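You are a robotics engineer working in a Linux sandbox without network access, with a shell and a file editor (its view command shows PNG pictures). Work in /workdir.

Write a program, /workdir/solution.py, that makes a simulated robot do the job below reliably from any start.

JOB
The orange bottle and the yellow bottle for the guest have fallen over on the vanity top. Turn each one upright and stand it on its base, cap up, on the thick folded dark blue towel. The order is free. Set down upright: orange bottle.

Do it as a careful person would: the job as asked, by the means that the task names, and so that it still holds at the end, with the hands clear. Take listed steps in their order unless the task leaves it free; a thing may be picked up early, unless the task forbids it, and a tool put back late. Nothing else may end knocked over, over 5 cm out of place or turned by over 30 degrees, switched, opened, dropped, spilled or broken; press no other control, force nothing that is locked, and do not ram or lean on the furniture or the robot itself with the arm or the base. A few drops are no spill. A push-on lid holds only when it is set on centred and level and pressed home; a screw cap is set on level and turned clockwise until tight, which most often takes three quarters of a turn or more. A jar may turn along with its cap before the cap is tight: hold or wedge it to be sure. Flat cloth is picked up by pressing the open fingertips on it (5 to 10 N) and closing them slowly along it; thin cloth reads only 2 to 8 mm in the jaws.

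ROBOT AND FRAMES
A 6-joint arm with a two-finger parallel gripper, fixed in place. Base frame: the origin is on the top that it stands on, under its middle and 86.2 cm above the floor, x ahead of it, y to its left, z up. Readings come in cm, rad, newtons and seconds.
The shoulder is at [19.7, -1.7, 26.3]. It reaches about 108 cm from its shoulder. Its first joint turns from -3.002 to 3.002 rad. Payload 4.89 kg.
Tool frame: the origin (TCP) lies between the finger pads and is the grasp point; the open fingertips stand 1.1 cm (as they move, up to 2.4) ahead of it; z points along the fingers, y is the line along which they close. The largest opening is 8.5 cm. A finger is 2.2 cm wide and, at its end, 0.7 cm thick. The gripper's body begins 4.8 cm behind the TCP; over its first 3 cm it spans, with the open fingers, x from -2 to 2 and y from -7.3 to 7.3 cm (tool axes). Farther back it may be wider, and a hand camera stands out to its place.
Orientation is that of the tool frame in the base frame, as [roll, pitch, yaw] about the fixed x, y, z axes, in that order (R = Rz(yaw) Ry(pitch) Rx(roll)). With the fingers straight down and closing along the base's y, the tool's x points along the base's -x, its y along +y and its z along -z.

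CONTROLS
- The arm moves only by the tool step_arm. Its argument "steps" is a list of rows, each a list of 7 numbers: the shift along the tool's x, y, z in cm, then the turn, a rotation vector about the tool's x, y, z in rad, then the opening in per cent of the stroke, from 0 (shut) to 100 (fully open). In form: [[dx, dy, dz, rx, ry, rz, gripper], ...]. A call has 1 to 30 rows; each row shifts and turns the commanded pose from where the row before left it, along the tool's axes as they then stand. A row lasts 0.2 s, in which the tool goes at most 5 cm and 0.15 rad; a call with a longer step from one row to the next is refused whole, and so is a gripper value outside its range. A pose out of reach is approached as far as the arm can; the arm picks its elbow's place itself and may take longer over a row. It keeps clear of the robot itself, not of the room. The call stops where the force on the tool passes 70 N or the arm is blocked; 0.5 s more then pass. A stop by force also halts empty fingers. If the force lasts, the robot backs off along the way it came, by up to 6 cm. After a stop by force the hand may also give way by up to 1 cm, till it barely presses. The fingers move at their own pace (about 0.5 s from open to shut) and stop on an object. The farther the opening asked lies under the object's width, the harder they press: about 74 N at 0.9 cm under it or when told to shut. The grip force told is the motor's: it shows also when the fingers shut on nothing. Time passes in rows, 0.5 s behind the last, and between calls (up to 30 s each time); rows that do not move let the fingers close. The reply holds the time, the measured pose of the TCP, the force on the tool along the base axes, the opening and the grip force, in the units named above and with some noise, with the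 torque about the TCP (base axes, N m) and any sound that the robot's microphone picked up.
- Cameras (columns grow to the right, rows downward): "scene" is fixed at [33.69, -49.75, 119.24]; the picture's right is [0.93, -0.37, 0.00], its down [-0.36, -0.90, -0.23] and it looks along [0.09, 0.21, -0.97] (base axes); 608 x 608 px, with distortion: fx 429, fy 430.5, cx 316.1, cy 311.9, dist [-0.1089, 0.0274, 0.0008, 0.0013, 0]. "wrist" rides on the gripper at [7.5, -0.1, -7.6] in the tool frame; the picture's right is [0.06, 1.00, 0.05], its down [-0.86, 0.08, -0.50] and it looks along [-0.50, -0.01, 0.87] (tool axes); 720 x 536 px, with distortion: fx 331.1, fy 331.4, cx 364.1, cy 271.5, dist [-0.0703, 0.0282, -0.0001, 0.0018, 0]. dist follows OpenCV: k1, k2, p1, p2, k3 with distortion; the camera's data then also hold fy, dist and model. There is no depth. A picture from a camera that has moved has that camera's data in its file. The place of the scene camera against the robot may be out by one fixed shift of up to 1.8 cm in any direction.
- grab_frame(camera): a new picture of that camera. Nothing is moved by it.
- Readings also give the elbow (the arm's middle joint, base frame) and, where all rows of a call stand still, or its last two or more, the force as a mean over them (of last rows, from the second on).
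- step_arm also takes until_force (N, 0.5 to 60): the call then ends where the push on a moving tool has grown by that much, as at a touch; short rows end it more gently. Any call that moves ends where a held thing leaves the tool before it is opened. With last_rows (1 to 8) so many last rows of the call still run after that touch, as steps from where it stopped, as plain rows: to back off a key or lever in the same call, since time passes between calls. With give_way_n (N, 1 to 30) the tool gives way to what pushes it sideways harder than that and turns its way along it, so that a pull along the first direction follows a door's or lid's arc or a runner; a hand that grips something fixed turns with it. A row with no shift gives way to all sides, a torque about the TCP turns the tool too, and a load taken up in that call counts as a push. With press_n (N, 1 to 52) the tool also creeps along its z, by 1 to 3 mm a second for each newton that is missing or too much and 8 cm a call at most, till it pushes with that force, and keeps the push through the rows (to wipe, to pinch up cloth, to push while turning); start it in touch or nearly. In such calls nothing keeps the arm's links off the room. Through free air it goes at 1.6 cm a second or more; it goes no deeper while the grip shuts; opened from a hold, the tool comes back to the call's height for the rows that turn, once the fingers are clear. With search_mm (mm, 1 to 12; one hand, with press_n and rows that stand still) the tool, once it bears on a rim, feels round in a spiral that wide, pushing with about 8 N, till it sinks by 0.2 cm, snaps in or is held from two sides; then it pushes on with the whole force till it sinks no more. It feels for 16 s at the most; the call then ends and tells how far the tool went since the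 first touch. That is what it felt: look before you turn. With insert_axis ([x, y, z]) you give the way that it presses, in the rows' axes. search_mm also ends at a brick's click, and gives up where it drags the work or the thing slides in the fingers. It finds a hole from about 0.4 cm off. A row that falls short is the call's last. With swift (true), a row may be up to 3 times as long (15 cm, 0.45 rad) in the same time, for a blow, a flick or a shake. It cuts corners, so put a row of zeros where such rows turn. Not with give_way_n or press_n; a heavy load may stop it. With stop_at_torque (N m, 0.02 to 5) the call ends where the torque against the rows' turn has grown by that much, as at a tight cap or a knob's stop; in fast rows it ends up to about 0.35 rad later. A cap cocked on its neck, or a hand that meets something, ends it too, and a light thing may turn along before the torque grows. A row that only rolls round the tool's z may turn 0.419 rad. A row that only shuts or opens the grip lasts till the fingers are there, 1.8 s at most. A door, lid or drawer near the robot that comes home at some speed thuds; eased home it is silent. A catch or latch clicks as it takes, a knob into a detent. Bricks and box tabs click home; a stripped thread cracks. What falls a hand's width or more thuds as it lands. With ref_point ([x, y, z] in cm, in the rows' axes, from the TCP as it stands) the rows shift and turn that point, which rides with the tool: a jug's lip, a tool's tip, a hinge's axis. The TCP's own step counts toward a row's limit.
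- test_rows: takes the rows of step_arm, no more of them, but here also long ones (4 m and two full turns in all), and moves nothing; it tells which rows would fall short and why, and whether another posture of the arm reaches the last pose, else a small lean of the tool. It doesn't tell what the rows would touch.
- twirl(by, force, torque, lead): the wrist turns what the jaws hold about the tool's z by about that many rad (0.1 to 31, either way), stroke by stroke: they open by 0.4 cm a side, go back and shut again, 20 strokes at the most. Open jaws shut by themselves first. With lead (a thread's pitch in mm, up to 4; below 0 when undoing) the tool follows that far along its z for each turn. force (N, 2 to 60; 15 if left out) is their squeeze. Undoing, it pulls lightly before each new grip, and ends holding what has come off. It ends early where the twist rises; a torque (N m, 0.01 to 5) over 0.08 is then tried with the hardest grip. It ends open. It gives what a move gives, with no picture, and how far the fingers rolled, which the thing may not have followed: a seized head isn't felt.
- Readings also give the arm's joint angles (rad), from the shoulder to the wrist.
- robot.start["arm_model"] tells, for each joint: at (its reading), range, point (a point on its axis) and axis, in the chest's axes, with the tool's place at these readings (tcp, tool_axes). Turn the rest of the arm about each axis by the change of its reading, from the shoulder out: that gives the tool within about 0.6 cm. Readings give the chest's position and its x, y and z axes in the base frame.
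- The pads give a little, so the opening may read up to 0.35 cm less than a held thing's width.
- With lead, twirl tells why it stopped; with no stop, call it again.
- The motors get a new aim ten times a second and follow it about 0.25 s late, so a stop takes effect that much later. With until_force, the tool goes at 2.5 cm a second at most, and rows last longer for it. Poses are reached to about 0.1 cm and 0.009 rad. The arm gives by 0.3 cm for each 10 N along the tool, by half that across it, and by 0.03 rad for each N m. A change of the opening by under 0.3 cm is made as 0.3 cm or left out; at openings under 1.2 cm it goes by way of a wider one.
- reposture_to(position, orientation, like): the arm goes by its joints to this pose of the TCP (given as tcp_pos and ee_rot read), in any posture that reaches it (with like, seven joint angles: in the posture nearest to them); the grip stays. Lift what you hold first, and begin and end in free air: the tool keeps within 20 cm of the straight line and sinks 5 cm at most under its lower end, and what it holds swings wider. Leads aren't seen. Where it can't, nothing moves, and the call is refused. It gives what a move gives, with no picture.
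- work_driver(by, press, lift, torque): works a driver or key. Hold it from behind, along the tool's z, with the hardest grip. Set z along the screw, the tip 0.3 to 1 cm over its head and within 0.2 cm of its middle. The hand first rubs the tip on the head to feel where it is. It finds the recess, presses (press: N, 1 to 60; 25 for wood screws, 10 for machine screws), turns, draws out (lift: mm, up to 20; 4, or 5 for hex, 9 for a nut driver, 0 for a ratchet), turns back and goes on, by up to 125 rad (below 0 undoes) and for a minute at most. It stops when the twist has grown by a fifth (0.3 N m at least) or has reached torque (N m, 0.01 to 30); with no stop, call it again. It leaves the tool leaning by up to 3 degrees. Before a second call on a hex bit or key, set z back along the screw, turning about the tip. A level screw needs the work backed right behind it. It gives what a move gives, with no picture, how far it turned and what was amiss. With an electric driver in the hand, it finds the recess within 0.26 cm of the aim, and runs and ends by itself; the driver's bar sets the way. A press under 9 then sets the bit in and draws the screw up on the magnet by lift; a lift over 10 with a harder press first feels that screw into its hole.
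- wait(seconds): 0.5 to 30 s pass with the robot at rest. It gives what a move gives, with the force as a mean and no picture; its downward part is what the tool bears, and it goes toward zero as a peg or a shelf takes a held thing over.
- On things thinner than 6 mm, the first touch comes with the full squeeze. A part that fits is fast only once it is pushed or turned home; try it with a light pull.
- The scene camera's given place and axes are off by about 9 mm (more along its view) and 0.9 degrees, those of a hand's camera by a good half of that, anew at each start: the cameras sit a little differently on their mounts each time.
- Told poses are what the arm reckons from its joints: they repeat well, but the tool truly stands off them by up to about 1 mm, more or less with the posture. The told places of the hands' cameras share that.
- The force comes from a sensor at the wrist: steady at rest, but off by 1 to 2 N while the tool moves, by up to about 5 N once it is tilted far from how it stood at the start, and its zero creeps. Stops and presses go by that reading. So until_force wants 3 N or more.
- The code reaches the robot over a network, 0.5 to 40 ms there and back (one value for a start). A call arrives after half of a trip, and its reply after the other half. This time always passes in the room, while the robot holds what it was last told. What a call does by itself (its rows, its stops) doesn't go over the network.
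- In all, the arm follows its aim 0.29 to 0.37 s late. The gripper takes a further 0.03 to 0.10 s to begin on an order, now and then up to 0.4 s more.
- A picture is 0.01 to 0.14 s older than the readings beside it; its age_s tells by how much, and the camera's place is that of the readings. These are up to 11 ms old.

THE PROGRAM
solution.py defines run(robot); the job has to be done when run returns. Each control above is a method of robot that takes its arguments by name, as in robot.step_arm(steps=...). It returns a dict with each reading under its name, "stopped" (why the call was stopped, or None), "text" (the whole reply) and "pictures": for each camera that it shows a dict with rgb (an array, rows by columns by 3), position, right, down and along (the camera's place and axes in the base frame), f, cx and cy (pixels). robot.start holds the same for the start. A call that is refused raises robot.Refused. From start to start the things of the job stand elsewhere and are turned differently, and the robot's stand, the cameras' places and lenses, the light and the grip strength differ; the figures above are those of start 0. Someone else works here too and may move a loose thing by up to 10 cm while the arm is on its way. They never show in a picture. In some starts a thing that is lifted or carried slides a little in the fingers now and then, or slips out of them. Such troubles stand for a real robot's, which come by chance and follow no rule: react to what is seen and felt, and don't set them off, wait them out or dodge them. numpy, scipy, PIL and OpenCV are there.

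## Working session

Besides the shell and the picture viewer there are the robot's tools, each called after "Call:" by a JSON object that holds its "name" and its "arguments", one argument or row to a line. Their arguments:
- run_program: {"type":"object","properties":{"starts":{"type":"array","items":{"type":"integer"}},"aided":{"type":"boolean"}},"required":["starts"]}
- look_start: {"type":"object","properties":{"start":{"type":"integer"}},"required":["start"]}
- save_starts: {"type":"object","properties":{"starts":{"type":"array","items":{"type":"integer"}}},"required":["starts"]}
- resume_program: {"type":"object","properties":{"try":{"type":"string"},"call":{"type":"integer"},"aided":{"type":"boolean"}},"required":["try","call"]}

Start 0 reads:
t: 0.0
tcp_pos: [11.92, -61.41, 36.1]
ee_rot: [-3.141, 0.0, 3.141]
ft_force: [0.0, 0.0, 0.0]
ft_torque: [0.0, 0.0, 0.0]
gripper_width: 8.53
finger_force: 0.1
joint angles: [-1.695, 0.278, 0.0, 1.47, 1.747, 1.571, -1.695]
elbow: [5.29, -11.6, 67.21]
chest position: [-0.03, -0.01, 26.3]
chest axes: [[1.0, 0.0005, 0.0], [-0.0005, 1.0, 0.0], [0.0, 0.0, 1.0]]
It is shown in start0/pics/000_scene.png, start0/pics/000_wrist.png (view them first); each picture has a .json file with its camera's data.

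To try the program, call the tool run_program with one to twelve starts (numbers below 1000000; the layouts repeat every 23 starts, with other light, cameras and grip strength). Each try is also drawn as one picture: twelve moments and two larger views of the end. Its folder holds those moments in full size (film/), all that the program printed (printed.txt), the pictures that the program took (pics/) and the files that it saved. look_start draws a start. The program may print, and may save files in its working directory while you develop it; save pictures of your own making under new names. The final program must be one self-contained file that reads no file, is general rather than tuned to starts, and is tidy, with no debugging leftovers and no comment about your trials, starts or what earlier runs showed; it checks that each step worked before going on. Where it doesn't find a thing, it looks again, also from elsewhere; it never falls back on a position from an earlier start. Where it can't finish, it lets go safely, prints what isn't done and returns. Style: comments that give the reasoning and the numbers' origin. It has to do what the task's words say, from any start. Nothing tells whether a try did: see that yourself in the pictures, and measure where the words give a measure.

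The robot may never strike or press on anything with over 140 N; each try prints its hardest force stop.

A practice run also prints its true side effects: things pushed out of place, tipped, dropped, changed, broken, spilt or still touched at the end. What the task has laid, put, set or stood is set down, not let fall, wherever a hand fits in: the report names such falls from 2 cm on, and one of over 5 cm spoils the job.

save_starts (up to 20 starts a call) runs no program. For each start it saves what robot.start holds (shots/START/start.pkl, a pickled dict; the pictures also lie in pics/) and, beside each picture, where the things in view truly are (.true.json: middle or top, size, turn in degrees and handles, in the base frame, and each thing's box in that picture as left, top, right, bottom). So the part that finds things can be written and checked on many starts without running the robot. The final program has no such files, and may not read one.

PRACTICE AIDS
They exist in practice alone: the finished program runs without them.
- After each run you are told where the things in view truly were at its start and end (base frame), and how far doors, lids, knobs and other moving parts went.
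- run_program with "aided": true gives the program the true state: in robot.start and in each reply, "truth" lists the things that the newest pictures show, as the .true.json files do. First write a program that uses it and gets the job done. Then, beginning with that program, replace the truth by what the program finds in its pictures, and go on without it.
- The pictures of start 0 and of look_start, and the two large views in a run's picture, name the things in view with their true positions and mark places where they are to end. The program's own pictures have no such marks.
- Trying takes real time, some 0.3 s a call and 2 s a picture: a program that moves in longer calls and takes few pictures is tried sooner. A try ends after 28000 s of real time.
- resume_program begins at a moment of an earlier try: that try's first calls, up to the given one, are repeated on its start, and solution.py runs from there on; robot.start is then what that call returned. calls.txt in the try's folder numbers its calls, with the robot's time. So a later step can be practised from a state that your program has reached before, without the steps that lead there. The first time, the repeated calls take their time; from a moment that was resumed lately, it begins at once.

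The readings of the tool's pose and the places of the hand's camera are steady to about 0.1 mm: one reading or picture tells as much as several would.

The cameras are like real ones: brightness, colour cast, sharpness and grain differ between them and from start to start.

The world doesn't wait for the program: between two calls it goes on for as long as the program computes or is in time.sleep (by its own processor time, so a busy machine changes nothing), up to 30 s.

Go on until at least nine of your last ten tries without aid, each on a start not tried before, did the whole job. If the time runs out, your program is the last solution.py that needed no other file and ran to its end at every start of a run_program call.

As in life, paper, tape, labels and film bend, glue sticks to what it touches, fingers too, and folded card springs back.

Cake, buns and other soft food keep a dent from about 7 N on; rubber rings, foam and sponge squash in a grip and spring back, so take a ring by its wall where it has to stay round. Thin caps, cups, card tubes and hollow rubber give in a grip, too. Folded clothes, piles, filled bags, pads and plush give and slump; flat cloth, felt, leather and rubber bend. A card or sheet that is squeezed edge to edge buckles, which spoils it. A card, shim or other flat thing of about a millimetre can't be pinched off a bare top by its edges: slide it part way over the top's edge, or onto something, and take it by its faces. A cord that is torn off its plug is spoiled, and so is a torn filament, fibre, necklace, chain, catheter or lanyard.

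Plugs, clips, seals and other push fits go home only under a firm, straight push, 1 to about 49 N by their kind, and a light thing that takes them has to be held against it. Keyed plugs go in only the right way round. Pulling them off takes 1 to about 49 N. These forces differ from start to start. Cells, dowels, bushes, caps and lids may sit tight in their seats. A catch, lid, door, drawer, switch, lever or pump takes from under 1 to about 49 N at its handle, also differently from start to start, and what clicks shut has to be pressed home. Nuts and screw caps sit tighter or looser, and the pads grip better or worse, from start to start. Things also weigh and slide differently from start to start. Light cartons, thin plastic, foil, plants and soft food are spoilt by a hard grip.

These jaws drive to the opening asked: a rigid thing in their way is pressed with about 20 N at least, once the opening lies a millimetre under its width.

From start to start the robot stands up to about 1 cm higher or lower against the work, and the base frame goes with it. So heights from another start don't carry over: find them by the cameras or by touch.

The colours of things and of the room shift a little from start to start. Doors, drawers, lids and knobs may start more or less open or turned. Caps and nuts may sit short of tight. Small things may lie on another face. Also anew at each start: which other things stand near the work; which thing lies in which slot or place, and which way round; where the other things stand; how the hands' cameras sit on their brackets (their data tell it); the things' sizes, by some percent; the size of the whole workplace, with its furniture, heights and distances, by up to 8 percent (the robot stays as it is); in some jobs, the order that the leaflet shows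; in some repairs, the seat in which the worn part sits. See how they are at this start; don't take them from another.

```bash
cd /workdir; ls -laR . | head -50; cat start0/pics/*.json; nproc; python3 -c "import cv2, scipy, numpy; print(cv2.__version__, scipy.__version__, numpy.__version__)"; pip list 2>/dev/null
```

```text
.:
total 16
drwxr-xr-x  4 agent agent 4096 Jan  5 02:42 .
drwxr-xr-x 22 root  root  4096 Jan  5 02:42 ..
drwxr-xr-x  2 agent agent 4096 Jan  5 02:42 pics
drwxr-xr-x  3 agent agent 4096 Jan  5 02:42 start0

./pics:
total 8
drwxr-xr-x 2 agent agent 4096 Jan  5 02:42 .
drwxr-xr-x 4 agent agent 4096 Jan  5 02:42 ..

./start0:
total 12
drwxr-xr-x 3 agent agent 4096 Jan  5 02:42 .
drwxr-xr-x 4 agent agent 4096 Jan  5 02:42 ..
drwxr-xr-x 2 agent agent 4096 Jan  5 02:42 pics

./start0/pics:
total 1128
drwxr-xr-x 2 agent agent   4096 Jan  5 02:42 .
drwxr-xr-x 3 agent agent   4096 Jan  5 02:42 ..
-rw-r--r-- 1 agent agent    274 Jan  1  1970 000_scene.json
-rw-r--r-- 1 agent agent 550099 Jan  1  1970 000_scene.png
-rw-r--r-- 1 agent agent    276 Jan  1  1970 000_wrist.json
-rw-r--r-- 1 agent agent 584167 Jan  1  1970 000_wrist.png
{"position": [33.69, -49.75, 119.24], "right": [0.9273, -0.3742, 0.0], "down": [-0.3641, -0.9023, -0.2306], "along": [0.0863, 0.2139, -0.973], "f": 429.0, "cx": 316.1, "cy": 311.9, "fy": 430.5, "dist": [-0.1089, 0.0274, 0.0008, 0.0013, 0], "model": "radial", "age_s": 0.025}{"position": [4.37, -61.52, 43.68], "right": [-0.0616, 0.9967, -0.0527], "down": [0.8627, 0.0797, 0.4994], "along": [0.5019, -0.0148, -0.8648], "f": 331.1, "cx": 364.1, "cy": 271.5, "fy": 331.4, "dist": [-0.0703, 0.0282, -0.0001, 0.0018, 0], "model": "radial", "age_s": 0.048}2
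4.12.0 1.16.1 2.3.5
```

View /workdir/start0/pics/000_scene.png

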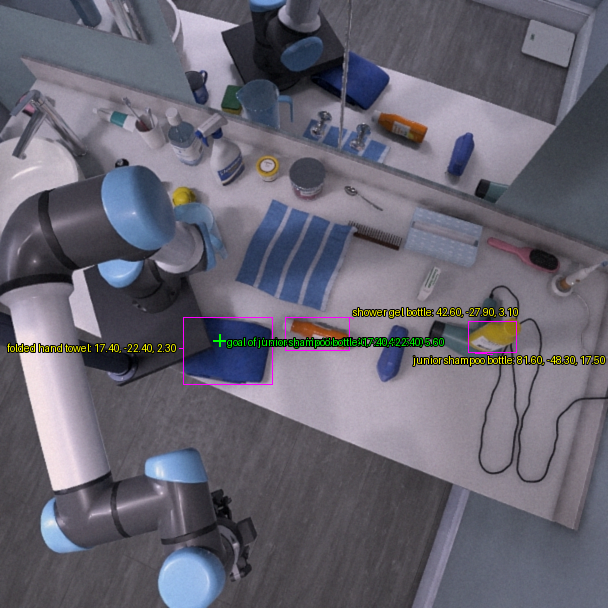

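View /workdir/start0/pics/000_wrist.png

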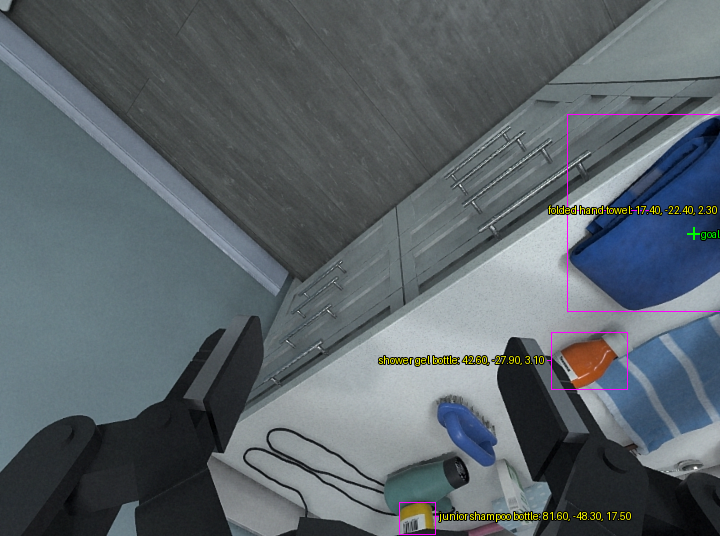

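Call:
{"name": "save_starts", "arguments": {
  "starts": [0,1,2,3,4,5,6,7,8,9,10,11,12,13,14,15,16,17,18,19]
}}

```text
shots/0: start.pkl, pics/000_scene.true.json, pics/000_wrist.true.json
shots/1: start.pkl, pics/000_scene.true.json, pics/000_wrist.true.json
shots/2: start.pkl, pics/000_scene.true.json, pics/000_wrist.true.json
shots/3: start.pkl, pics/000_scene.true.json, pics/000_wrist.true.json
shots/4: start.pkl, pics/000_scene.true.json, pics/000_wrist.true.json
shots/5: start.pkl, pics/000_scene.true.json, pics/000_wrist.true.json
shots/6: start.pkl, pics/000_scene.true.json, pics/000_wrist.true.json
shots/7: start.pkl, pics/000_scene.true.json, pics/000_wrist.true.json
shots/8: start.pkl, pics/000_scene.true.json, pics/000_wrist.true.json
shots/9: start.pkl, pics/000_scene.true.json, pics/000_wrist.true.json
shots/10: start.pkl, pics/000_scene.true.json, pics/000_wrist.true.json
shots/11: start.pkl, pics/000_scene.true.json, pics/000_wrist.true.json
shots/12: start.pkl, pics/000_scene.true.json, pics/000_wrist.true.json
shots/13: start.pkl, pics/000_scene.true.json, pics/000_wrist.true.json
shots/14: start.pkl, pics/000_scene.true.json, pics/000_wrist.true.json
shots/15: start.pkl, pics/000_scene.true.json, pics/000_wrist.true.json
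shots/16: start.pkl, pics/000_scene.true.json, pics/000_wrist.true.json
shots/17: start.pkl, pics/000_scene.true.json, pics/000_wrist.true.json
shots/18: start.pkl, pics/000_scene.true.json, pics/000_wrist.true.json
shots/19: start.pkl, pics/000_scene.true.json, pics/000_wrist.true.json
```

```bash
cd /workdir; ls -R shots | head -30; cat shots/0/pics/*.true.json
```

```text
shots:
0
1
10
11
12
13
14
15
16
17
18
19
2
3
4
5
6
7
8
9

shots/0:
pics
start.pkl

shots/0/pics:
000_scene.json
000_scene.png
000_scene.true.json
{"time_s": 0.0, "things": [{"name": "shower gel bottle", "centre": [42.6, -27.9, 3.1], "size": [6.7, 4.1, 17.2], "yaw": -129.0, "tilt": 90, "foot_top_z": [-0.4, 6.7], "box": [285, 317, 349, 350]}, {"name": "folded hand towel", "centre": [17.4, -22.4, 2.3], "corners": [[2.9, -23.7, 4.0], [23.5, -35.5, 4.0], [31.8, -21.1, 4.0], [11.3, -9.2, 4.0]], "top_z": 5.2, "box": [183, 317, 272, 384]}, {"name": "junior shampoo bottle", "centre": [81.6, -48.3, 17.5], "size": [7.4, 4.3, 19.1], "yaw": 136.0, "tilt": 0, "foot_top_z": [7.9, 27.0], "box": [468, 321, 516, 352]}]}{"time_s": 0.0, "things": [{"name": "shower gel bottle", "centre": [42.6, -27.9, 3.1], "size": [6.7, 4.1, 17.2], "yaw": -129.0, "tilt": 90, "foot_top_z": [-0.4, 6.7], "box": [551, 332, 627, 389]}, {"name": "folded hand towel", "centre": [17.4, -22.4, 2.3], "corners": [[2.9, -23.7, 4.0], [23.5, -35.5, 4.0], [31.8, -21.1, 4.0], [11.3, -9.2, 4.0]], "top_z": 5.2, "box": [567, 114, 738, 311]}, {"name": "junior shampoo bottle", "centre": [81.6, -48.3, 17.5], "size": [7.4, 4.3, 19.1], "yaw": 136.0, "tilt": 0, "foot_top_z": [7.9, 27.0], "box": [399, 502, 435, 534]}]}
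```

Call:
{"name": "save_starts", "arguments": {
  "starts": [20,21,22,23,24,25]
}}

```text
shots/20: start.pkl, pics/000_scene.true.json, pics/000_wrist.true.json
shots/21: start.pkl, pics/000_scene.true.json, pics/000_wrist.true.json
shots/22: start.pkl, pics/000_scene.true.json, pics/000_wrist.true.json
shots/23: start.pkl, pics/000_scene.true.json, pics/000_wrist.true.json
shots/24: start.pkl, pics/000_scene.true.json, pics/000_wrist.true.json
shots/25: start.pkl, pics/000_scene.true.json, pics/000_wrist.true.json
```

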